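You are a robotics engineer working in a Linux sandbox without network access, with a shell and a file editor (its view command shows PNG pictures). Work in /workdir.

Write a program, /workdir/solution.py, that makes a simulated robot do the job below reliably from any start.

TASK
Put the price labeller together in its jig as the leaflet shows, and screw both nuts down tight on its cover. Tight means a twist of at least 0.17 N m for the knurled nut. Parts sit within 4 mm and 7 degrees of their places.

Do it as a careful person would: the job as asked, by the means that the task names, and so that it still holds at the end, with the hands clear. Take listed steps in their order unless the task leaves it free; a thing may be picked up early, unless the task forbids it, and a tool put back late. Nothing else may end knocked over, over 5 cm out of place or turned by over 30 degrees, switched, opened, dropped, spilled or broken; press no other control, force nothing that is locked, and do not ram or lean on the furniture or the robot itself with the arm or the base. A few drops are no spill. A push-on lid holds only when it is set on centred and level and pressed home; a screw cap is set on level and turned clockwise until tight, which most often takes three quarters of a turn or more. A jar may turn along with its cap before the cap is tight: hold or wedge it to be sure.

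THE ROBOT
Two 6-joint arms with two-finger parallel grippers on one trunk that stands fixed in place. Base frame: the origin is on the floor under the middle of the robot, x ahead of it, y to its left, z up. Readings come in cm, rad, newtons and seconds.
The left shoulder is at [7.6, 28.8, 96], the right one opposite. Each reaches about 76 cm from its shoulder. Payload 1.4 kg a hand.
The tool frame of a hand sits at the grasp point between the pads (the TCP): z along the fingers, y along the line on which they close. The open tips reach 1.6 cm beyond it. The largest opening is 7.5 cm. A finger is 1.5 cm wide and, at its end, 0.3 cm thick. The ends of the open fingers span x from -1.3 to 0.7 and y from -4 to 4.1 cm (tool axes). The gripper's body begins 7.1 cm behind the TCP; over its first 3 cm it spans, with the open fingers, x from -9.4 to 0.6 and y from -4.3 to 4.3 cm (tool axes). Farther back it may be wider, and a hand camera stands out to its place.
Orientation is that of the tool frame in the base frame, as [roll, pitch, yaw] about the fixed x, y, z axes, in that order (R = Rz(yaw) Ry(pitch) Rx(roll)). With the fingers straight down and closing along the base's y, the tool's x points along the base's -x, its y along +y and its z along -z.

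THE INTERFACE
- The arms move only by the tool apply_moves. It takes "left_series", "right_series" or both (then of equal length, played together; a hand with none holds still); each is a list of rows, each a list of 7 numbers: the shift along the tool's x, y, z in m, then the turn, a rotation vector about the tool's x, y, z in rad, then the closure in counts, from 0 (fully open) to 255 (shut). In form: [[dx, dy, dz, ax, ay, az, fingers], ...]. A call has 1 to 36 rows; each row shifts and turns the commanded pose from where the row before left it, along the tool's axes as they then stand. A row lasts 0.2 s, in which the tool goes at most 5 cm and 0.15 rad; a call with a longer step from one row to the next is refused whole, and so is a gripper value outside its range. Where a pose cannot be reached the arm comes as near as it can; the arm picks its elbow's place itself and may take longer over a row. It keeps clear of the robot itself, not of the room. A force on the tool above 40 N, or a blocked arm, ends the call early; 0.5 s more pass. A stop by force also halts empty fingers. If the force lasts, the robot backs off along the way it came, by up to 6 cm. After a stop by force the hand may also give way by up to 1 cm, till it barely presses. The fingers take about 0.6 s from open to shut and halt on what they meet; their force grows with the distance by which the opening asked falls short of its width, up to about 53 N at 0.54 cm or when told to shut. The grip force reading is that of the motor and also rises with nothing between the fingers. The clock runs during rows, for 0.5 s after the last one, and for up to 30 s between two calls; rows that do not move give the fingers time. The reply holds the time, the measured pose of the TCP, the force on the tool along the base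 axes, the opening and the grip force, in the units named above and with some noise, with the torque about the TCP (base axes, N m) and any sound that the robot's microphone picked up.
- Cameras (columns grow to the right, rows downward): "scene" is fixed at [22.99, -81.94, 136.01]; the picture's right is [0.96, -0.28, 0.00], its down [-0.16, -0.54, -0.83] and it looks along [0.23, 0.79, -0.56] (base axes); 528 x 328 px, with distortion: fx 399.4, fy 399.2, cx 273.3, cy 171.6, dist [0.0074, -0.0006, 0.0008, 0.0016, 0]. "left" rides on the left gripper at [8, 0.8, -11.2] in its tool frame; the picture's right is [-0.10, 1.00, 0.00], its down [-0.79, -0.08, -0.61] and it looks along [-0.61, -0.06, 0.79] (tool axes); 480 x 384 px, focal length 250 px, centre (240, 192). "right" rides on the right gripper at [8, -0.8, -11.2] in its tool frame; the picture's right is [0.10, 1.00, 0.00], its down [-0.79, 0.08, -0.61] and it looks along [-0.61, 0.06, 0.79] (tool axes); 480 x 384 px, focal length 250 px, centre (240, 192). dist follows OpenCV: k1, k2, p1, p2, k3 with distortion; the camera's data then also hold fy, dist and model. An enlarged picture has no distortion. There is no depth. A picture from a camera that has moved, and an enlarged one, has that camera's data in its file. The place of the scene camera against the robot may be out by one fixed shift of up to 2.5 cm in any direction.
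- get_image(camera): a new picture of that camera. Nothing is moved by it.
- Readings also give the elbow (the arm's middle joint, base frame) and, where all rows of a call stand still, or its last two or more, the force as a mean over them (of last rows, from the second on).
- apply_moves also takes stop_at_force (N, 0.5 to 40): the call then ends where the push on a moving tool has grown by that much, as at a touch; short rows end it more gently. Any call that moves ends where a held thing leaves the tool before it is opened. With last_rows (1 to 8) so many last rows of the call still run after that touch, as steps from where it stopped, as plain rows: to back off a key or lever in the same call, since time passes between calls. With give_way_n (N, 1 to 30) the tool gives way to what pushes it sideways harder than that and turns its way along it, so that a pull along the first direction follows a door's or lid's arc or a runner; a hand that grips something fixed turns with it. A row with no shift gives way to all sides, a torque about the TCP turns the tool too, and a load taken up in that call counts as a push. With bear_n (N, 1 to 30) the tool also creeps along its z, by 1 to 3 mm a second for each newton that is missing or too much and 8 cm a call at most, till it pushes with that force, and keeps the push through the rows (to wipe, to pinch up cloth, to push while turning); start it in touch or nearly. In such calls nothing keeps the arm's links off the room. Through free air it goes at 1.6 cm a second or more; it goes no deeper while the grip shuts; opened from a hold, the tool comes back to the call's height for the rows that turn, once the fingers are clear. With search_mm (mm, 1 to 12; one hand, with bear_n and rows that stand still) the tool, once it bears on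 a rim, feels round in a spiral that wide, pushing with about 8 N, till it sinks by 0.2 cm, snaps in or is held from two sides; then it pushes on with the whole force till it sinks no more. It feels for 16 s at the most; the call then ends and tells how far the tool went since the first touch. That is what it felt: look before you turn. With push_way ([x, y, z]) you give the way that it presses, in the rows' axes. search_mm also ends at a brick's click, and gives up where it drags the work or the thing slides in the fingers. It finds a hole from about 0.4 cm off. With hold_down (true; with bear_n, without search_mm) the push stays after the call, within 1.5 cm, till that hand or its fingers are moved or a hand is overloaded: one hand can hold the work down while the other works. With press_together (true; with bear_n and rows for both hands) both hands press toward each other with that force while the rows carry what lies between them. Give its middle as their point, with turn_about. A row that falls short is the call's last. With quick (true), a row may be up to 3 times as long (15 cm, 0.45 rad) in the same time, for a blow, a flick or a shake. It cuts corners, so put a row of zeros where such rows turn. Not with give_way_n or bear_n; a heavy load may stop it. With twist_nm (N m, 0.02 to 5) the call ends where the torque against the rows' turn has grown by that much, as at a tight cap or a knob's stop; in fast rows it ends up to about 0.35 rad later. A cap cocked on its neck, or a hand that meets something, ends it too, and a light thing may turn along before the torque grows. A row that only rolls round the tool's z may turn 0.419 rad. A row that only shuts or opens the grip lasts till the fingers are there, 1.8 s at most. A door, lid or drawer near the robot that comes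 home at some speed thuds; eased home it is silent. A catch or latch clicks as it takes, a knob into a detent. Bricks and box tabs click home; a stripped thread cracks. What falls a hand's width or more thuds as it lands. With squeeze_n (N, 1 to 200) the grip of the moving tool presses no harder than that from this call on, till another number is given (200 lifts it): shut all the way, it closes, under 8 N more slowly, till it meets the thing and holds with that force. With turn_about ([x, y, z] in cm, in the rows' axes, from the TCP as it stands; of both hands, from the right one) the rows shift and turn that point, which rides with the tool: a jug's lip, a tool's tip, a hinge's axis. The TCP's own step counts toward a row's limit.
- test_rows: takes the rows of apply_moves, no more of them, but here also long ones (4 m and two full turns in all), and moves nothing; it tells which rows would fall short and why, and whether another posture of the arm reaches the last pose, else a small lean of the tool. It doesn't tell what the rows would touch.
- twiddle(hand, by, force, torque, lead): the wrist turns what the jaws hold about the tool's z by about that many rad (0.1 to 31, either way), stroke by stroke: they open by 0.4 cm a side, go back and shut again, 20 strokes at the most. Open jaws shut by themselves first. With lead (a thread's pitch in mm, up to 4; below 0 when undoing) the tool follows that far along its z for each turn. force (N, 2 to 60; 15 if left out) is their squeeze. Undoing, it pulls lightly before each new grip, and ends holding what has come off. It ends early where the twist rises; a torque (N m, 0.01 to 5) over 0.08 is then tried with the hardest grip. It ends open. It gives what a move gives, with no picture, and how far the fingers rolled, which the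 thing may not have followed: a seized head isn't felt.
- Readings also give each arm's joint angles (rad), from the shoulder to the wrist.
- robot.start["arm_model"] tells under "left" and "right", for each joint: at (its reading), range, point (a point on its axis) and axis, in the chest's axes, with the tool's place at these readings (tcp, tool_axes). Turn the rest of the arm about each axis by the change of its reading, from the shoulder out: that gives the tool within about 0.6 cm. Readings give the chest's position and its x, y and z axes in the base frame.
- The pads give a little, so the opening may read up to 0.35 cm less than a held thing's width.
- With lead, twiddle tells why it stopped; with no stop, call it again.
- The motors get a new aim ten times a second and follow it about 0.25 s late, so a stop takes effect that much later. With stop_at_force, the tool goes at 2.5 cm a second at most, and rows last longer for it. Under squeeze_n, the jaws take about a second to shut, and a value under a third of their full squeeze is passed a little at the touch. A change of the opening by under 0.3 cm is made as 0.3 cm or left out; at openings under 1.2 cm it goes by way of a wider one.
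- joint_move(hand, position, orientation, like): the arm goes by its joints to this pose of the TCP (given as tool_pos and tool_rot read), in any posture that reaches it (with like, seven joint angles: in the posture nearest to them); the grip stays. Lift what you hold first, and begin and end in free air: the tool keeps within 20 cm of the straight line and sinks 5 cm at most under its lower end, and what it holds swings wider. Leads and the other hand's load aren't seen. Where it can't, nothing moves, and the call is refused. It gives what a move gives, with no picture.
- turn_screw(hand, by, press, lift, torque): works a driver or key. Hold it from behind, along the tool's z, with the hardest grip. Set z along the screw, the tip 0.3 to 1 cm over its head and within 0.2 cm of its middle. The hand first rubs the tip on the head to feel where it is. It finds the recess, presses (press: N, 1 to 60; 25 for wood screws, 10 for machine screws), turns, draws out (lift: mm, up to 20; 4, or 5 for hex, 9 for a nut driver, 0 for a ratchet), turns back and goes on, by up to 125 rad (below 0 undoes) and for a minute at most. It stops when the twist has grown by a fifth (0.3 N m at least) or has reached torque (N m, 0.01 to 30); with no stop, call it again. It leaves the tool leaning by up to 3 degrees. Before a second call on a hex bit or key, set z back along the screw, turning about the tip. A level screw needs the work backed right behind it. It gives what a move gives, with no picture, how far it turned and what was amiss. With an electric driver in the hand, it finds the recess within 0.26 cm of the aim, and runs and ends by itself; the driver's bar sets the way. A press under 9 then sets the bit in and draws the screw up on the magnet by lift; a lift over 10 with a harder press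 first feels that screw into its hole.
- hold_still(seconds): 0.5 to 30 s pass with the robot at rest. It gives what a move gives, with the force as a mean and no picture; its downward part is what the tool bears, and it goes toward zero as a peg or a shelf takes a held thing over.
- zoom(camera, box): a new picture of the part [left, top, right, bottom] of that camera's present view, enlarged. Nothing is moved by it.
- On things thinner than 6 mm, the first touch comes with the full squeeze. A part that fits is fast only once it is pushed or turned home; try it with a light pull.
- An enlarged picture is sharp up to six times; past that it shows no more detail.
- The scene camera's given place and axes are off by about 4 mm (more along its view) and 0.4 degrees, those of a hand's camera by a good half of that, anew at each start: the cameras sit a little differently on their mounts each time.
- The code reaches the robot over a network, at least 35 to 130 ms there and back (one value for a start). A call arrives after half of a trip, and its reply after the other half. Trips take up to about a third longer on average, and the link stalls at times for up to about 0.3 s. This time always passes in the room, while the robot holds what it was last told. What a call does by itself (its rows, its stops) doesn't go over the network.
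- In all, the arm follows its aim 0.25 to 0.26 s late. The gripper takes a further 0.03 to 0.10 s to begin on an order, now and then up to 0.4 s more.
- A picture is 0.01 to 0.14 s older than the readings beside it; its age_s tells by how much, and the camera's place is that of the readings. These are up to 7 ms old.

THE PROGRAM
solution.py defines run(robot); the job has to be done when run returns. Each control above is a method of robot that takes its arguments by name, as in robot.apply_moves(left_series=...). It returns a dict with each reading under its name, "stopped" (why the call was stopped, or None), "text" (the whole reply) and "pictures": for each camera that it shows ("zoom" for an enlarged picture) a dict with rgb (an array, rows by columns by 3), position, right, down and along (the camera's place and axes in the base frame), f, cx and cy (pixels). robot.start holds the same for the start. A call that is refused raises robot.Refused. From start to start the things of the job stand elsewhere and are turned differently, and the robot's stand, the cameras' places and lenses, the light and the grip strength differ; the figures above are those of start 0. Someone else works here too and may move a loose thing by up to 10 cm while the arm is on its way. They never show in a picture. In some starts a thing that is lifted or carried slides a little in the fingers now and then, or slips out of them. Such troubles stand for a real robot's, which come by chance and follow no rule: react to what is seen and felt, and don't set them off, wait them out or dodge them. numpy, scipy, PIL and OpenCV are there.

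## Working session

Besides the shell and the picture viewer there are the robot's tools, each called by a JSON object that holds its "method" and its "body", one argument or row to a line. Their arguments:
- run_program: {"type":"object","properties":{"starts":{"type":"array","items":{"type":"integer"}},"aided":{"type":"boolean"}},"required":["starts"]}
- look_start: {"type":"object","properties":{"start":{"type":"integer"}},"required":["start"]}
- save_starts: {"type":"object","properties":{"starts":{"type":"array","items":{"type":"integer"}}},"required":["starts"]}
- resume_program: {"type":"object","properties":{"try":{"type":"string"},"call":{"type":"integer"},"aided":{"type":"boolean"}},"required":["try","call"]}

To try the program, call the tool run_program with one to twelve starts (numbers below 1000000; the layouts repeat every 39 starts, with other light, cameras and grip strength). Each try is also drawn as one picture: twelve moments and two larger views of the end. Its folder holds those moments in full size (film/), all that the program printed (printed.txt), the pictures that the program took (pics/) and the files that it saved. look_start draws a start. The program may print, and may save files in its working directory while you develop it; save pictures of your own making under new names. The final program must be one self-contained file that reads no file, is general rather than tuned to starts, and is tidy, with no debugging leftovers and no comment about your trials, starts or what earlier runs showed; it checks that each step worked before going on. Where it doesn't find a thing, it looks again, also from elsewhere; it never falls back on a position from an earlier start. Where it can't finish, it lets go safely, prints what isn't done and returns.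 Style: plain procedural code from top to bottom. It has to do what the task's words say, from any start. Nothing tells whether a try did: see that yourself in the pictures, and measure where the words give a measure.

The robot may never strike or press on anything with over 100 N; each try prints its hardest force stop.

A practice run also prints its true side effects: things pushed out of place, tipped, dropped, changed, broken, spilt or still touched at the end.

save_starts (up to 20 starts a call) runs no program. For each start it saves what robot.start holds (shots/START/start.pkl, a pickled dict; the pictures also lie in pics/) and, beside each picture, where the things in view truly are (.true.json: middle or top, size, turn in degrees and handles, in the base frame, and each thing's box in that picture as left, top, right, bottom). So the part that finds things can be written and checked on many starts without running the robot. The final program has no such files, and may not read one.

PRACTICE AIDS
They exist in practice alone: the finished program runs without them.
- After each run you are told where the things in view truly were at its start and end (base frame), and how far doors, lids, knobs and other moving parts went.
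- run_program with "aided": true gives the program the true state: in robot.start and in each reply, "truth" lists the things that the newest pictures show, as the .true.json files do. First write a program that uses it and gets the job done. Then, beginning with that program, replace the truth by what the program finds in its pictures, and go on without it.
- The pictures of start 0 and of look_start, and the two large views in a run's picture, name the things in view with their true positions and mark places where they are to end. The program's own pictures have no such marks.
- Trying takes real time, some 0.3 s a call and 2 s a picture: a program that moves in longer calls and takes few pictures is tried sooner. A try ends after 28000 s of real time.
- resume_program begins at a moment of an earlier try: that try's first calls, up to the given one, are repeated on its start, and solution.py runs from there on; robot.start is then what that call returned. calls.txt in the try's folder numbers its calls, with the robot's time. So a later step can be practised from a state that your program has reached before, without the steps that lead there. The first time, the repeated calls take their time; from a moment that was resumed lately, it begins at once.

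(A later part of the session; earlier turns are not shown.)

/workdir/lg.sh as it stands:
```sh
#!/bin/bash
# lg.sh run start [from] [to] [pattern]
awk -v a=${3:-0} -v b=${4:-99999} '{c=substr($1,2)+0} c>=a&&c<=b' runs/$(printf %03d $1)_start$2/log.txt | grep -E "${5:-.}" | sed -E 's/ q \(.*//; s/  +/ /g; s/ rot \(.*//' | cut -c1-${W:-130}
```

```bash
cd /workdir && cat src/d_arm.py src/c_room.py
```

```text
# ---------------------------------------------------------------- the arms

SHOULDER, UPPER_ARM, FOREARM, WRIST_DROP = 2.0, 26.4, (24.5, 6.0), 7.4
WRIST_TO_TCP = np.array([4.4, 0.0, 16.63])
FINGERS_DOWN = np.diag([-1.0, 1.0, -1.0])
FRICTION = np.array([0.0025, 0.006, 0.006, 0.005, 0.004, 0.004])

# Errors of the readings: joint zeros (6), sag (4), place of the arm (3), its lean (2), camera on its mount (6).
USUAL_ERRORS = np.r_[np.zeros(6), 0.01, 0.004, 0.016, 0.008, np.zeros(11)]
ERROR_SPREAD = np.r_[[0.012] * 3, [0.06] * 3, [0.006] * 4, [1.2] * 3, [0.008] * 2, [0.2] * 3, [0.004] * 3]


def hand_turn(yaw, pitch):
    """Fingers closing level, seen from the camera's side toward the yaw, leaning away from it by the pitch."""
    return turn((0, 0, yaw)) @ turn((0, -pitch, 0)) @ FINGERS_DOWN


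def chain(arm, angles):
    """Tool pose for the angles swing, shoulder, elbow, wrist, side and roll."""
    swing, shoulder, elbow, wrist, side, roll = angles
    fore = shoulder + elbow - np.pi / 2
    hand = fore + wrist - np.pi / 2
    out = (SHOULDER + UPPER_ARM * np.sin(shoulder) + FOREARM[0] * np.cos(fore) + FOREARM[1] * np.sin(fore)
           - WRIST_DROP * np.sin(hand))
    high = (UPPER_ARM * np.cos(shoulder) - FOREARM[0] * np.sin(fore) + FOREARM[1] * np.cos(fore)
            - WRIST_DROP * np.cos(hand))
    rotation = turn((0, 0, swing)) @ turn((0, hand, 0)) @ turn((side, 0, 0)) @ turn((0, 0, roll)) @ FINGERS_DOWN
    return frame(arm["base"] + (out * np.cos(swing), out * np.sin(swing), high) + rotation @ WRIST_TO_TCP, rotation)


def unchain(arm, pose):
    """Angles for a tool pose; the elbow's is negative where the arm is too short."""
    x, y, z = pose[:3, 3] - pose[:3, :3] @ WRIST_TO_TCP - arm["base"]
    swing = np.arctan2(y, x)
    rest = turn((0, 0, -swing)) @ pose[:3, :3] @ FINGERS_DOWN
    hand, side, roll = np.arctan2(rest[0, 2], rest[2, 2]), -np.arcsin(rest[1, 2]), np.arctan2(rest[1, 0], rest[1, 1])
    out, high = np.hypot(x, y) - SHOULDER + WRIST_DROP * np.sin(hand), z + WRIST_DROP * np.cos(hand)
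    fore = np.hypot(*FOREARM)
    cosine = (out ** 2 + high ** 2 - UPPER_ARM ** 2 - fore ** 2) / (2 * UPPER_ARM * fore)
    bend = np.arccos(np.clip(cosine, -1, 1))
    shoulder = np.arctan2(out, high) - np.arctan2(fore * np.sin(bend), UPPER_ARM + fore * np.cos(bend))
    elbow = bend + np.arctan2(FOREARM[1], FOREARM[0])
    return np.array([swing, shoulder, elbow if cosine < 1 else -cosine, hand + np.pi - shoulder - elbow, side, roll])


def joint_errors(errors, angles):
    _, shoulder, elbow, wrist, side, _ = angles
    fore = np.sin(shoulder + elbow)
    sag = np.array([(np.sin(shoulder) + fore) / 2, fore, np.sin(shoulder + elbow + wrist), -np.sin(side)])
    return errors[:6] + np.r_[0, errors[6:10] * sag, 0]


def stand(arm, errors):
    return nudged(np.eye(4), np.r_[errors[10:15], 0], arm["base"])


def true_tool(arm, angles, errors):
    return stand(arm, errors) @ chain(arm, angles + joint_errors(errors, angles)) @ frame(arm["pads"])


def true_mount(arm, errors):
    return frame(errors[15:18] - arm["pads"], turn(errors[18:21])) @ arm["mount"]


def angles_for(arm, pose):
    """The readings at which the tool truly has this pose."""
    angles = unchain(arm, arm["unstand"] @ pose @ frame(-arm["pads"]))
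    return angles - joint_errors(arm["errors"], angles)


def slack(arm, angles):
    """How far the nearest joint is from where the arm stops being usable."""
    return min(np.min(angles - arm["low"]), np.min(arm["high"] - angles))


def reachable(arm, pose, spare=0.0):
    camera = carry(pose, arm["mount"][:3, 3]) - arm["base"]
    wrist = carry(pose, -WRIST_TO_TCP) - arm["base"]
    return (min(np.hypot(*camera[:2]) + 3, np.hypot(*wrist[:2])) > 14
            and slack(arm, angles_for(arm, pose)) > spare)


def tool(arm):
    return true_tool(arm, arm["angles"], arm["errors"])


def camera_pose(picture):
    return frame(picture["position"], squared_up(np.c_[picture["right"], picture["down"], picture["along"]]))


def read_pose(reply, name):
    return frame(reply[name + "_tool_pos"], Rotation.from_euler("xyz", reply[name + "_tool_rot"]).as_matrix())


def new_arm(robot, name, things):
    model = robot.start["arm_model"][name]
    limits = np.array(model["range"])
    picture = robot.start["pictures"][name]
    arm = {
        "robot": robot, "things": things, "name": name, "side": 1 if name == "left" else -1,
        "base": np.r_[model["point"][0][:2], model["point"][1][2]] + robot.start["chest position"],
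        "low": np.array([-1.6, limits[1, 0], 0.45, limits[4, 0], -1.3, limits[6, 0] + 0.05]),
        "high": np.array([1.6, limits[1, 1], limits[3, 1] - 0.1, limits[4, 1] - 0.03, 1.3, limits[6, 1] - 0.05]),
        "mount": inverse(read_pose(robot.start, name)) @ camera_pose(picture),
        "focal": picture["f"], "centre": np.array([picture["cx"], picture["cy"]], float),
        "errors": USUAL_ERRORS.copy(), "unstand": np.eye(4), "pads": np.zeros(3), "sightings": [],
        "sense": np.ones(6), "trail": np.zeros(6), "approaches": 0, "in_step": False, "parked": False,
        "closure": 0, "load": None, "held": None, "haven": None, "mishaps": [],
    }
    take_readings(arm, robot.start)
    arm["command"], arm["goal"] = arm["angles"].copy(), tool(arm)
    return arm


def take_readings(arm, reply):
    name = arm["name"]
    arm["angles"] = unchain(arm, read_pose(reply, name))
    arm["width"] = reply[name + "_width"]
    arm["force"] = np.array(reply[name + "_contact_force"], float)
    arm["torque"] = np.array(reply[name + "_wrist_torque"], float)


def calibrate(arm, jig, anchored):
    """Fit the errors of the readings to the camera poses that the case gave away. Gives the jig's pose."""
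    def residuals(values):
        errors, place = USUAL_ERRORS + values[3:] * ERROR_SPREAD, jig @ flat(*values[:2], 0, values[2])
        mount = true_mount(arm, errors)
        misses = np.array([difference(true_tool(arm, angles, errors) @ mount, place @ camera)
                           for angles, camera in arm["sightings"]]) / np.repeat([0.07, 0.002], 3)
        misses /= (1 + np.mean(misses ** 2, 1, keepdims=True) / 9) ** 0.25
        return np.r_[misses.ravel(), values[3:], values[:3] * (1e5 if anchored else 0.1)]

    values = least_squares(residuals, np.r_[0, 0, 0, (arm["errors"] - USUAL_ERRORS) / ERROR_SPREAD], max_nfev=15).x
    arm["errors"] = USUAL_ERRORS + values[3:] * ERROR_SPREAD
    arm["unstand"] = inverse(stand(arm, arm["errors"]))
    return jig if anchored else jig @ flat(*values[:2], 0, values[2])


def play(arm, path, rest=1, **options):
    """Command the joints through a path of angles, one row each. Tells why the call was stopped, if it was."""
    rows, pose = [], chain(arm, arm["command"])
    for angles in path:
        step = inverse(pose) @ chain(arm, angles)
        pose = pose @ step
        rows.append([*map(float, step[:3, 3] / 100), *map(float, turn_vector(step[:3, :3])), arm["closure"]])
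    rows += [[0.0] * 6 + [arm["closure"]]] * rest
    for first in range(0, len(rows), 36):
        reply = arm["robot"].apply_moves(**{arm["name"] + "_series": rows[first:first + 36]}, **options)
        take_readings(arm, reply)
        if reply["stopped"]:
            arm.update(command=arm["angles"].copy(), goal=tool(arm), in_step=False)
            return reply["stopped"]
    if len(path):
        arm["command"] = np.array(path[-1])
    return None


def resume_command(arm):
    """In free air, give the arm a command that is known, after a stop has changed it."""
    pose = chain(arm, arm["angles"])
    swing, shoulder, elbow, wrist, side, roll = arm["angles"]
    like = [-arm["side"] * swing, shoulder, 0, elbow, wrist, np.pi / 2 + arm["side"] * side, arm["side"] * roll]
    command = arm["angles"].copy()
    try:
        take_readings(arm, arm["robot"].joint_move(
            hand=arm["name"], position=pose[:3, 3].tolist(), like=[float(angle) for angle in like],
            orientation=Rotation.from_matrix(pose[:3, :3]).as_euler("xyz").tolist()))
    except arm["robot"].Refused:
        return
    arm["command"], arm["in_step"] = command, True


def paced(arm, corners, speed):
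    """Rows along a path of angles, at up to this many cm a row, easing in and out."""
    poses = [chain(arm, angles) for angles in corners]
    steps = np.array([difference(after, before) for before, after in zip(poses, poses[1:])])
    cost = np.maximum(np.linalg.norm(steps[:, :3], axis=1) / speed,
                      np.linalg.norm(steps[:, 3:], axis=1) / min(0.13, 0.06 * speed))
    done = np.r_[0, np.cumsum(cost + 1e-6)]
    if done[-1] < 1:
        return [corners[-1]]
    pace = np.r_[0.5, np.ones(int(np.ceil(done[-1])) - 1), 0.7, 0.3]
    marks = np.cumsum(pace) / pace.sum() * done[-1]
    return list(np.array([np.interp(marks, done, joint) for joint in np.transpose(corners)]).T)


def between(start, end, share):
    step = difference(end, start) * share
    return frame(start[:3, 3] + step[:3], turn(step[3:]) @ start[:3, :3])


def line(arm, start, goal):
    """Readings along the straight way between two poses."""
    count = 1 + int(np.linalg.norm(difference(goal, start) * np.repeat([1, 15], 3)))
    path = np.array([angles_for(arm, between(start, goal, share)) for share in np.arange(1, count + 1) / count])
    path[:, 2] = np.maximum(path[:, 2], 0.3)
    return path


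def move(arm, goal, speed=1.5, via=(), **options):
    """Go straight on to the pose, with each joint commanded beyond it by as much as it trails."""
    corners, last, marks = [], angles_for(arm, arm["goal"]), [arm["goal"], *via, goal]
    for angles in np.vstack([line(arm, *leg) for leg in zip(marks, marks[1:])]):
        arm["sense"] = np.where(np.abs(angles - last) > 0.001, np.sign(angles - last), arm["sense"])
        lead = arm["sense"] * FRICTION + arm["trail"]
        corners += [angles + lead] if corners else [last + lead, angles + lead]
        last = angles
    arm["goal"] = goal
    return play(arm, corners[:1] + paced(arm, corners, speed), **options)


def approach(arm, goal):
    """Come down on the pose so that every joint slides a known way, and learn how far each trails its command."""
    end, above = angles_for(arm, goal), shifted(goal, 0.6 * UP)
    back = angles_for(arm, above) - end
    arm["sense"] = np.where(np.abs(back) > 0.0005, -np.sign(back), arm["sense"])
    turning = end - arm["sense"] * (np.maximum(np.abs(back), 0.6 * FRICTION) + FRICTION) + arm["trail"]
    command = end + arm["sense"] * FRICTION + arm["trail"]
    path = paced(arm, [arm["command"], *(line(arm, arm["goal"], above)[:-1] + arm["trail"]), turning], 2.0)
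    arm["goal"] = goal
    stopped = play(arm, path + [turning + share * (command - turning) for share in (0, 0.5, 0.85, 1)])
    if not stopped:
        arm["approaches"] += 1
        arm["trail"] = arm["trail"] + np.clip(end - arm["angles"], -0.03, 0.03) / min(arm["approaches"] + 0.15, 3)
    return stopped


def relax(arm):
    """Command the joints to where they are, so that the hand presses on nothing."""
    arm["goal"] = tool(arm)
    return play(arm, [arm["angles"] + arm["trail"]])


def settle(arm, goal, within, tries):
    """Come down on the pose until the readings agree with it."""
    for _ in range(tries):
        if approach(arm, goal):
            return False
        if np.linalg.norm(tool(arm)[:3, 3] - goal[:3, 3]) < within:
            return True
    return False


def room_for_hand(arm, pose):
    """The clearance of the hand and of what it holds."""
    things = others(arm["things"], arm["load"])
    gap = room(things, hand_shape(round(arm["width"], 1)), pose)
    return gap if arm["load"] is None else min(gap, room(things, arm["load"]["shape"], pose @ arm["held"]))


def arc(arm, start, end, inward, upward):
    """A path by the joints that sinks no lower than its ends, bent inward and upward by so much."""
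    heights, path = (chain(arm, start)[2, 3], chain(arm, end)[2, 3]), []
    for share in np.linspace(0, 1, 25):
        angles, bend = start + share * (end - start), min(1.0, 4 * share, 4 - 4 * share)
        pose = chain(arm, angles)
        shift = (max(0.0, np.interp(share, (0, 1), heights) - pose[2, 3]) + bend * upward) * UP
        bent = unchain(arm, shifted(pose, shift - bend * inward * np.array([np.cos(angles[0]), np.sin(angles[0]), 0])))
        path.append(bent if slack(arm, bent) > 0 else angles)
    return path


def swing(arm, goal):
    """Go to the pose by the joints, round what stands in the way."""
    if not arm["in_step"]:
        resume_command(arm)
    best = (-np.inf, None)
    for bend in ((0, 0), (2, 2), (6, 0), (6, 5), (-4, 2), (12, 3), (0, 8), (-6, 8), (12, 12)):
        path = arc(arm, arm["command"], angles_for(arm, goal), *bend)
        gaps = [room_for_hand(arm, true_tool(arm, angles, arm["errors"])) for angles in path]
        best = max(best, (min(gaps[1:-1]), path), key=lambda entry: entry[0])
        if best[0] >= min(0.8, gaps[0], gaps[-1]):
            break
    arm.update(goal=goal, trail=np.zeros(6), approaches=0)
    return play(arm, paced(arm, best[1], 4.0 if arm["load"] is None else 2.5))


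def set_fingers(arm, opening, squeeze=200):
    arm["closure"] = int(np.clip(round(255 * (1 - opening / 7.5)), 0, 255))
    return play(arm, [], rest=3, squeeze_n=squeeze)


# ---------------------------------------------------------------- pictures

def eye_of(arm, pose=None):
    """The whole field of the hand's camera, now or at a tool pose."""
    pose = tool(arm) if pose is None else pose
    return {"pose": pose @ true_mount(arm, arm["errors"]), "f": arm["focal"], "centre": arm["centre"]}


def look(arm, at=None, margin=8):
    """A picture from the hand's camera, enlarged to the given points if there are any."""
    view, size = eye_of(arm), 2 * arm["centre"]
    if at is None:
        picture = arm["robot"].get_image(camera=arm["name"])["pictures"][arm["name"]]
    else:
        pixels = np.clip(project(view, at), 0, size)
        part = size * np.clip(np.max((np.ptp(pixels, axis=0) + 2 * margin) / size), 1 / 6, 1)
        corner = np.clip((pixels.min(0) + pixels.max(0) - part) / 2, 0, size - part)
        box = [int(round(value)) for value in (*corner, *(corner + part))]
        picture = arm["robot"].zoom(camera=arm["name"], box=box)["pictures"]["zoom"]
    rgb = np.ascontiguousarray(picture["rgb"])
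    view.update(rgb=rgb, smooth=cv2.GaussianBlur(rgb.astype(np.float32), (0, 0), 0.7), f=picture["f"],
                centre=np.array([picture["cx"], picture["cy"]], float),
                blockers=placed(hand_shape(round(arm["width"], 1))["solids"][:-1], tool(arm)))
    v, u = np.mgrid[4:rgb.shape[0]:8, 4:rgb.shape[1]:8]
    rays = np.c_[(np.c_[u.ravel(), v.ravel()] - view["centre"]) / view["f"], np.ones(u.size)]
    covered = hidden(carry(view["pose"], 25 * rays), view["pose"][:3, 3], view["blockers"], grow=0.25)
    view["free"] = cv2.resize((~covered).reshape(u.shape).astype(np.float32), rgb.shape[1::-1])
    return view


# ---------------------------------------------------------------- keeping clear of things

def new_thing(kind, shape, pose, berth=0.0):
    """Something in the room; the hands keep the berth from it on top of their usual clearance."""
    return put({"kind": kind, "shape": shape, "berth": berth}, pose)


def put(thing, pose):
    points = carry(pose, thing["shape"]["points"])
    thing.update(pose=pose, points=points, solids=placed(thing["shape"]["solids"], pose),
                 low=points.min(0) - thing["berth"] - 1, high=points.max(0) + thing["berth"] + 1)
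    return thing


def others(things, *left_out):
    return [thing for thing in things if not any(thing is one for one in left_out)]


def room(things, shape, pose):
    """How far the shape at this pose stays from the table and the things, up to 1 cm."""
    points = carry(pose, shape["points"])
    low, high = points.min(0), points.max(0)
    gap = min(1.0, low[2] - TABLE)
    for thing in things:
        if gap > 0 and np.all(thing["low"] < high) and np.all(thing["high"] > low):
            near = points[np.all((points > thing["low"]) & (points < thing["high"]), 1)]
            theirs = carry(inverse(pose), thing["points"][thing["points"][:, 2] > low[2] - 1])
            gap = min(gap, min(clearance(near, thing["solids"]), clearance(theirs, shape["solids"])) - thing["berth"])
    return gap


def support(things, point):
    """The height of the table or board at this point."""
    for thing in things:
        if thing["kind"] == "board" and np.all(np.abs(carry(inverse(thing["pose"]), point)[:2]) < (14.8, 9.8)):
            return TABLE + 0.8
    return TABLE
```

```bash
cd /workdir && ./lg.sh 29 0 540 640
```

```text
[542] jig 0.83 n289 (-0.1,-0.9,0.5) mrad(-0.3,-0.3,-0.7)
[545] jig 0.90 n353 (-0.2,0.3,-0.3) mrad(-1.2,-1.0,1.7)
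[545] identify cover 0.84 (0.3,0.1,4.3) y-0 T0
[545] DONE cover (0.6,0.2,0.5) t=1012
[545] SNAP 7
[545] PLAN nut right cost 1.3 pitch 42 open 3.6 seat
[548] approach (-2.4,0.0,-0.7)
[549] sight nut 0.00 NONE
[550] approach (-0.3,0.7,-0.9)
[551] sight nut 0.97 (-1.1,-0.4,-0.0) deg(-0.3,0.2,0.0)
[552] approach (1.1,-0.3,0.7)
[553] approach (1.0,-1.0,-0.1)
[554] approach (0.6,-0.3,0.6)
[556] move z9.3 (-1.2,0.3,-3.4) F (-0.6,-0.7,-1.5) w2.25
[556] pick nut True w 2.25/2.36
[557] sight nut 0.99 (-1.5,0.1,-0.8) deg(-0.1,0.2,0.1)
[558] STOPPED apply_moves stopped in row 4 (right hand): the held thing left the tool; the commanded pose is now the measured one
[559] relax (0.0,0.0,0.2) F (-0.3,0.1,0.5)
[565] jig 0.83 n598 (0.7,-0.7,-0.2) mrad(2.1,1.8,-0.6)
[568] jig 0.88 n276 (0.5,1.0,0.1) mrad(-2.1,0.1,1.3)
[568] identify nut 0.16 (5.0,-6.7,8.8) y108 T88
[574] identify nut 0.99 (11.5,-5.8,0.4) y-23 T0
[574] SEARCH nut True
[574] PLAN nut right cost 1.3 pitch 42 open 3.6 seat
[577] approach (-0.7,1.1,0.5)
[578] sight nut 0.00 NONE
[579] approach (0.3,-0.2,-2.7)
[580] sight nut 0.98 (-2.0,-2.0,-0.7) deg(-0.2,0.3,0.0)
[581] approach (-0.3,-0.1,0.7)
[582] approach (-1.7,-1.5,-1.1)
[583] approach (1.2,0.0,2.2)
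[584] approach (-0.0,-0.4,-0.3)
[586] move z9.3 (-1.8,-1.5,-0.6) F (-8.4,-2.9,-0.7) w2.31
[586] pick nut True w 2.31/2.36
[587] sight nut 1.00 (-1.7,0.1,-1.2) deg(0.0,-0.3,-0.0)
[589] approach (-3.5,-0.4,-4.7)
[590] sight nut 1.00 (-0.0,0.0,0.0) deg(0.0,0.0,-0.0)
[591] jig 0.81 n380 (1.0,-1.5,-0.1) mrad(0.7,1.0,-1.7)
[591] off (-4.7,1.2,7.3)
[592] approach (1.1,-1.0,1.9)
[593] sight nut 1.00 (-0.0,0.0,0.0) deg(-0.0,0.0,0.0)
[594] jig 0.80 n392 (1.3,-1.9,0.4) mrad(-0.2,0.5,-1.6)
[594] off (0.9,-0.6,8.5)
[595] approach (-1.4,0.6,-0.5)
[596] move z6.3 (-0.0,-0.4,4.8) F (-2.6,0.3,3.6) w2.34
[597] sight nut 1.00 (-0.0,0.0,0.0) deg(0.0,-0.0,-0.0)
[598] jig 0.80 n340 (0.9,-1.4,-0.5) mrad(0.0,1.1,-0.8)
[598] off (0.4,-0.9,1.2)
[599] feel (-0.1,0.6,4.8)
[600] sight nut 1.00 (-0.0,-0.0,0.0) deg(0.0,0.1,-0.0)
[601] jig 0.82 n337 (0.8,-0.9,-0.4) mrad(-0.1,1.3,-0.5)
[601] off (0.5,-0.5,1.1)
[602] feel (-0.2,0.8,4.7)
[603] sight nut 1.00 (-0.0,0.0,0.0) deg(0.0,0.1,-0.0)
[604] jig 0.81 n338 (0.8,-0.9,-0.2) mrad(-0.6,1.4,-0.9)
[604] off (0.4,-0.3,0.8)
[604] start_nut True
[605] relax (-0.2,0.9,0.9) F (-1.3,-0.6,0.2)
[607] move z9.3 (3.5,0.2,2.3) F (0.5,0.4,-0.5) w3.03
[611] jig 0.94 n219 (0.6,0.5,-0.9) mrad(-3.4,2.1,3.9)
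[614] jig 0.80 n743 (1.3,-0.8,-0.1) mrad(2.8,1.2,0.1)
[614] identify nut 0.98 (1.5,-10.3,4.9) y-45 T0
[614] DONE nut (-0.5,-0.7,-6.9) t=1128
[614] SNAP 8
[614] STROKES ('right', 'pitch 15 span 2.4') [([34.8, -4.0, 74.6], -125.0, 0), ([57.6, -19.2, 79.0], -149.0, 180)]
[617] approach (-1.4,-1.1,-2.1)
[618] sight nut 1.00 (-0.3,-1.0,-0.1) deg(-0.0,0.0,-0.0)
[619] approach (0.2,1.0,-0.2)
[620] approach (0.2,0.6,1.5)
[621] approach (0.9,0.8,1.5)
[622] approach (-0.3,0.1,-1.0)
[623] approach (-2.1,-0.6,-3.5)
[624] relax (-0.1,0.5,0.1) F (-0.6,-0.5,-0.4)
[626] move z7.1 (0.9,0.1,0.7) F (0.4,-0.2,0.0) w3.60
[627] jig 0.92 n476 (0.5,-1.0,-0.2) mrad(-0.5,2.9,-0.3)
[628] move z9.3 (0.4,-0.1,2.4) F (-1.6,0.0,-1.0) w3.60
[632] jig 0.80 n545 (1.3,0.6,0.7) mrad(-0.3,0.6,1.4)
[635] jig 0.91 n510 (1.0,1.1,-0.4) mrad(-2.6,1.6,3.8)
[635] identify nut 0.99 (1.6,-10.3,4.9) y-80 T1
[635] DONE nut (-0.3,-0.7,-6.9) t=1161
[635] SNAP 8
[635] STROKES ('right', 'pitch 15 span 2.4') [([34.8, -4.0, 74.6], -125.0, 0), ([57.6, -19.2, 79.0], -149.0, 180)]
[638] approach (-1.6,-0.5,-3.0)
[639] sight nut 1.00 (-0.4,-0.5,0.1) deg(0.0,0.0,-0.0)
[640] approach (0.5,0.0,2.8)
```

```bash
cd /workdir && cat src/g_plan.py
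```

```text
# ---------------------------------------------------------------- choosing how to take a part and where to bring it

# The block that the fingers take (its pose in the part and its half sizes), heights for the fingertips over its
# underside with their costs, the squeeze in N, and how high over its seat the part first meets what guides it.
HANDLING = {kind: dict(zip(("block", "half", "tips", "squeeze", "entry"), values)) for kind, values in {
    "print head": (flat(0, 0, 0.8), (1.77, 1.175, 0.77), {0.8: 0, 0.4: 0.1, 1.05: 0.8}, 20, 0.64),
    "ink roller": (flat(0, 0, 1.0), (0.75, 0.75, 1.0), {0.6: 0, 0.9: 0.1, 1.2: 0.25, 1.45: 1.2}, 12, 2.16),
    "feed wheel": (flat(0, 0, 1.0), (1.28, 1.28, 1.0), {0.6: 0, 0.9: 0.1, 1.2: 0.25, 1.45: 1.2}, 20, 2.16),
    "lever": (flat(-0.33, -4.98, 0.98, -0.094), (0.55, 6.0, 0.97), {0.5: 0, 0.95: 0.1, 1.3: 1.0}, 30, 2.16),
    "spring": (flat(0, 0, 0.6), (0.6, 2.0, 0.6), {0.2: 0, 0.35: 1.2}, 15, 0.78),
    "label roll": (flat(0, 0, 1.09), (2.8, 2.8, 1.09), {0.7: 0, 1.1: 0.1, 1.5: 0.25}, 15, 1.98),
    "cover": (flat(1.62, 1.69, 1.87), (2.5, 2.5, 0.63), {0.22: 0}, 45, 2.2),
    "nut": (flat(0, 0, 0.6), (1.18, 1.18, 0.6), {0.28: 0, 0.5: 1.2, 0.7: 1.8}, 20, 0.25)}.items()}
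ALONG_LEVER = np.array([(-0.1, -4.2, 0), (0, 0, 0), (-0.05, 3.4, 0)])
PITCHES = np.radians(np.r_[-28:43:7, 46:62:3])
CARRY_HEIGHT = TABLE + 9.3


def tip_pose(pitch, tip):
    """The tool's pose with its fingers astride the origin and ending so high over it."""
    rotation = hand_turn(0, pitch)
    near, far = rotation @ (0.7, 0, 1.6), rotation @ (-0.45, 0, 1.6)
    return frame((-near[0] - np.clip(0.57 - 0.65 * pitch, 0, 0.9), 0, tip - min(near[2], far[2])), rotation)


def grasps(kind, pose):
    """Ways to hold the part from above as it lies: the tool's pose in the part's frame, the width held, a cost."""
    block, half = HANDLING[kind]["block"], HANDLING[kind]["half"]
    axes, found = np.eye(3), []
    for k, up in [(k, sign * axes[k]) for k in range(3) for sign in (1, -1)]:
        if (pose @ block)[2, :3] @ up < 0.6 or half[k] > 3:
            continue
        standing = up[2] > 0
        spots = ALONG_LEVER if kind == "lever" and k == 0 else np.zeros((1, 3))
        closing = [sign * axes[j] for j in range(3) for sign in (1, -1) if j != k and half[j] < 3]
        if kind in ROUND or kind == "cover":
            closing = [axes[1]] if standing else [axes[1], -axes[1]]
        for across, spot in itertools.product(closing, spots):
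            hold = block @ frame(spot - half[k] * up, np.c_[np.cross(across, up), across, up])
            for tip, cost in (HANDLING[kind]["tips"] if standing else {half[k] - 0.45: 0, half[k] - 0.28: 0.1}).items():
                found += [{"pose": hold @ tip_pose(pitch, tip), "width": 2 * abs(across @ half), "middle": hold[:3, 3],
                           "cost": cost} for pitch in PITCHES]
    return found


@functools.lru_cache(maxsize=None)
def symmetries(kind):
    """Moves of a part in its own frame that leave it as it was."""
    if kind in ROUND:
        return [flat(0, 0, 0, yaw) for yaw in np.radians(np.arange(0, 360, 10))]
    if kind == "spring":
        return [spun(kind, (0, roll, 0)) @ flat(0, 0, 0, yaw) for roll in (0, 0.2, -0.2, 0.4, -0.4) for yaw in (0, np.pi)]
    return [np.eye(4)]


def on_boss(grasp):
    """The cover's round boss can be held from any side."""
    boss = HANDLING["cover"]["block"]
    return [dict(grasp, pose=boss @ flat(0, 0, 0, yaw) @ inverse(boss) @ grasp["pose"])
            for yaw in np.radians(np.arange(0, 360, 10))]


def lifted(pose):
    return shifted(pose, max(2.5, CARRY_HEIGHT - pose[2, 3]) * UP)


def strain(arm, pose):
    """How awkward a pose is for the arm, with the way up from it; infinite where it is out of reach."""
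    if pose[2, 2] > -0.25 or not reachable(arm, pose, 0.06) or not reachable(arm, lifted(pose), 0.03):
        return np.inf
    angles = angles_for(arm, pose)
    mishaps = sum(np.linalg.norm(pose[:3, 3] - other[:3, 3]) < 2 and np.linalg.norm(pose[:3, :3] - other[:3, :3]) < 0.5
                  for other in arm["mishaps"])
    return (0.7 * abs(np.arcsin(pose[2, 0]) + 0.12) + abs(pose[2, 1]) + 0.1 * abs(angles[5]) + 0.2 * abs(angles[4])
            + 1.2 * max(0.0, 1.05 - angles[2]) + 2 * max(0.0, 0.2 - slack(arm, angles)) + 0.6 * mishaps)


def way_in(pose):
    """The steepest direction in which a part slides between the fingers."""
    return unit(UP - pose[2, 1] * pose[:3, 1])


def crowding(things, pose, opening):
    """How tight it is for the hand at and over this pose; infinite where it would touch something."""
    hand = hand_shape(round(opening, 1))
    gap = room(things, hand, pose)
    for rise in (1.2, 3.5, 7.0):
        if gap > 0.09:
            gap = min(gap, room(things, hand, shifted(pose, rise * way_in(pose))))
    return 2.5 * max(0.0, 0.45 - gap) if gap > 0.09 else np.inf


def best_hold(arm, things, poses, grasp, margins, limit=np.inf):
    """Of the part's poses, the one at which this grasp costs least: (cost, pose, opening of the fingers)."""
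    best = (limit, None, None)
    costs = [strain(arm, pose @ grasp["pose"]) for pose in poses]
    for k in np.argsort(costs):
        for rank, margin in enumerate(margins):
            if costs[k] + 0.5 * rank < best[0]:
                cost = costs[k] + 0.5 * rank + crowding(things, poses[k] @ grasp["pose"], grasp["width"] + margin)
                if cost < best[0]:
                    best = (cost, poses[k], grasp["width"] + margin)
    return best if best[1] is not None else (np.inf, None, None)


def alike_poses(kind, pose):
    return [pose @ symmetry for symmetry in symmetries(kind)] if abs(pose[2, 2]) > 0.6 else [pose]


def holds_at(scene, part, pose, picking):
    """Every way for either arm to hold the part at this pose, the cheapest first."""
    kind = part["kind"]
    things = scene["things"] if picking else others(scene["things"], part)
    choices = grasps(kind, pose)
    if kind == "cover":
        choices = [turned for grasp in choices for turned in on_boss(grasp)]
    found = []
    for arm in scene["arms"]:
        for grasp in choices:
            cost, at, opening = best_hold(arm, things, alike_poses(kind, pose), grasp, (1.2, 0.7) if picking else (0.6,))
            if at is not None:
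                if kind == "spring" and not picking:
                    cost += 4 * max(0.0, -np.arcsin(grasp["pose"][2, 0]) - 0.3)
                found.append({"arm": arm, "grasp": grasp, "pose": at,
                              "opening": opening, "cost": cost + grasp["cost"]})
    return sorted(found, key=lambda hold: hold["cost"])


def holds_askew(scene, part, angle):
    """Holds for a part that lies across the hand's only reach: in closing, the fingers turn it by this angle."""
    pose, rest, found = part["pose"], others(scene["things"], part), []
    for arm, grasp, sign in itertools.product(scene["arms"], grasps(part["kind"], pose), (1, -1)):
        halfway, turned = (nudged(pose, np.r_[0, 0, 0, share * sign * angle * UP], carry(pose, grasp["middle"]))
                           for share in (0.5, 1))
        margins = [margin for margin in (2.0, 3.0, 4.0, 5.5) if grasp["width"] + margin <= 7.5]
        cost, at, opening = best_hold(arm, scene["things"], [turned], grasp, margins)
        if at is not None and all(room(rest, part["shape"], shifted(way, 0.3 * UP)) > 0.2 for way in (halfway, turned)):
            found.append({"arm": arm, "grasp": grasp, "pose": at, "opening": opening, "cost": cost + grasp["cost"]})
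    return sorted(found, key=lambda hold: hold["cost"])


def set_down_turns(kind, pose):
    """Orientations in which to put a part down so that it comes to lie better: (cost, as held, as it settles)."""
    if lean(pose) < 0.9:
        return [(0.0, np.eye(3), np.eye(3))]
    axes = [unit(np.cross(pose[:3, 2], UP))]
    if lean(pose) > 2.2:
        axes = [sign * pose[:3, k] for k in (0, 1) for sign in (1, -1)]
    turns = []
    for axis in axes:
        whole = lean(pose) if lean(pose) < 2.2 else lean(pose) - np.pi / 2
        turns += [(2 * short, turn(axis * (whole - short)) @ pose[:3, :3], turn(axis * whole) @ pose[:3, :3])
                  for short in (0.0, 0.15, 0.28, 0.4)]
    return turns


def laid(things, kind, spot, rotation, gap):
    """The pose in which a part turned this way hangs so far over the spot."""
    pose = frame(rotation=rotation)
    lowest = carry(pose, SHAPES[kind]["points"])[:, 2].min()
    return shifted(pose, np.r_[spot[:2] - middle_of(kind, pose)[:2], support(things, spot) + gap - lowest])


def free_spots(scene, part, arms, count):
    """Places with room for the part that suit these arms, some way apart."""
    things, size = others(scene["things"], part), min(size_of(part["kind"]), 4.0)
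    spots = [carry(scene["jig"], (x, y, 0)) for x in np.arange(-20, 14, 2.0) for y in np.arange(-38, 39, 2.0)]
    spots.sort(key=lambda spot: sum(abs(np.linalg.norm((spot - arm["base"])[:2]) - 38) for arm in arms)
               + 0.1 * np.linalg.norm(spot - part["pose"][:3, 3]))
    pad, chosen = box_shape(-size - 1, size + 1, -size - 1, size + 1, 0, 0.6), []
    for spot in spots:
        level = {support(things, corner) for corner in around(spot, size + 1)}
        if (len(level) == 1 and spot[0] > 25 and all(np.linalg.norm(spot - other) > 5 for other in chosen)
                and room(things, pad, flat(*spot[:2], level.pop() + 0.3)) > 0.2):
            chosen.append(spot)
            if len(chosen) == count:
                break
    return chosen


def varied(holds, count):
    """The cheapest holds, with no two of them nearly the same."""
    chosen = []
    for hold in holds:
        gaps = (difference(hold["grasp"]["pose"], other["grasp"]["pose"]) for other in chosen)
        if len(chosen) < count and all(np.linalg.norm(gap[3:]) > 0.2 or np.linalg.norm(gap[:3]) > 3 for gap in gaps):
            chosen.append(hold)
    return chosen


def plan_halfway(scene, part, picks, places):
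    """The best way to put the part down where it can be taken better."""
    kind, things = part["kind"], others(scene["things"], part)
    best = {"cost": np.inf}
    lying = lean(part["pose"]) > 0.9
    for first in scene["arms"]:
        takes = varied([hold for hold in picks if hold["arm"] is first], 24 if lying else 6)
        for second in scene["arms"]:
            gives = varied([hold for hold in places if hold["arm"] is second], 5)
            for spot in free_spots(scene, part, (first, second), 5) if takes and (gives or not places) else []:
                for yaw in np.radians([0] if kind in ROUND and not lying else np.arange(0, 360, 20)):
                    for extra, held, settled in set_down_turns(kind, part["pose"]):
                        spin = turn(yaw * UP)
                        down, rest = laid(things, kind, spot, spin @ held, 0.1), laid(things, kind, spot, spin @ settled, 0)
                        best = cheaper_halfway(best, part, things, (down, rest, extra), takes, gives)
    return best


def cheaper_halfway(best, part, things, stop, takes, gives):
    """The plan by way of this stop if it beats the best one so far, else that one."""
    kind, (down, rest, extra) = part["kind"], stop
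    least = gives[0]["cost"] if gives else 0.0
    if takes[0]["cost"] + extra + least >= best["cost"] or room(things, part["shape"], shifted(rest, 0.7 * UP)) < 0.6:
        return best
    downs = alike_poses(kind, down) if lean(part["pose"]) < 0.9 else [shifted(down, k * UP) for k in (0, 0.5, 1)]
    first = (best["cost"] - extra - least, None, None)
    for take in takes:
        cost, at, _ = best_hold(take["arm"], things, downs, take["grasp"], (0.8,), first[0] - take["cost"])
        first = (cost + take["cost"], take, at) if at is not None else first
    if first[1] is None:
        return best
    second = 4.0
    for give in gives if lean(rest) < 0.9 else []:
        second = min(second, give["cost"] + best_hold(give["arm"], things, alike_poses(kind, upright(kind, rest)),
                                                      give["grasp"], (1.2,), second - give["cost"])[0])
    cost = first[0] + extra + second
    return dict(first[1], cost=cost, goal=first[2], seats=False) if cost < best["cost"] else best


def plan_handover(scene, part, picks, places):
    """The best way for one hand to hold the part out half turned, and for the other to put it down upright."""
    kind, best = part["kind"], {"cost": np.inf}
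    poses = [flat(x, 0, TABLE + 13, yaw) @ frame(-middle_of(kind, np.eye(4))) @ spun(kind, (0, roll, 0))
             for x in (32, 38) for yaw in np.radians(np.arange(0, 360, 15)) for roll in (-0.95, -0.65, 0.65, 0.95)]
    for giver, taker in (scene["arms"], scene["arms"][::-1]):
        takes = [(grasp, np.array([strain(taker, pose @ grasp["pose"]) for pose in poses]))
                 for grasp in grasps(kind, np.eye(4)) if not grasp["cost"]]
        for give in varied([hold for hold in picks if hold["arm"] is giver], 24):
            costs = give["cost"] + np.array([strain(giver, pose @ give["grasp"]["pose"]) for pose in poses])
            for grasp, more in takes:
                cost, pose, opening = np.min(costs + more), poses[np.argmin(costs + more)], grasp["width"] + 2.4
                if cost < best["cost"]:
                    hand = new_thing("hand", hand_shape(3.5), pose @ give["grasp"]["pose"], 0.3)
                    cost += crowding([hand], pose @ grasp["pose"], opening)
                if cost < best["cost"]:
                    second = {"arm": taker, "grasp": grasp, "opening": opening, "cost": 0.0}
                    best = dict(give, cost=cost, goal=pose, seats=False, then=second)
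    if best["cost"] < np.inf:
        best["then"] = plan_halfway(scene, dict(part, pose=flat(*best["goal"][:3, 3])), [best["then"]], places)
    return best if best["cost"] < np.inf and best["then"]["cost"] < np.inf else None


def plan(scene, part):
    """The best way to bring the part to its seat, or nearer to that. None if it cannot be taken."""
    picks = holds_at(scene, part, part["pose"], True)
    places = holds_at(scene, part, scene["jig"] @ part["seat"], False)
    for angle in (0.25, 0.5, 0.7, 0.9):
        picks = picks or holds_askew(scene, part, angle)
    if part["kind"] == "lever" and 0.9 < lean(part["pose"]) < 2.2:
        handover = plan_handover(scene, part, picks, places)
        if handover is not None:
            return handover
    best = {"cost": np.inf}
    for pick in picks:
        for place in places:
            same = pick["arm"] is place["arm"] and np.allclose(pick["grasp"]["pose"], place["grasp"]["pose"])
            if same and pick["cost"] + place["cost"] < best["cost"]:
                best = dict(pick, cost=pick["cost"] + place["cost"], goal=place["pose"], seats=True)
    if best["cost"] > 3.0 + 0.8 * part["stops"]:
        halfway = plan_halfway(scene, part, picks, places)
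        best = halfway if halfway["cost"] + 0.3 + part["stops"] < best["cost"] else best
    return best if best["cost"] < np.inf else None
```

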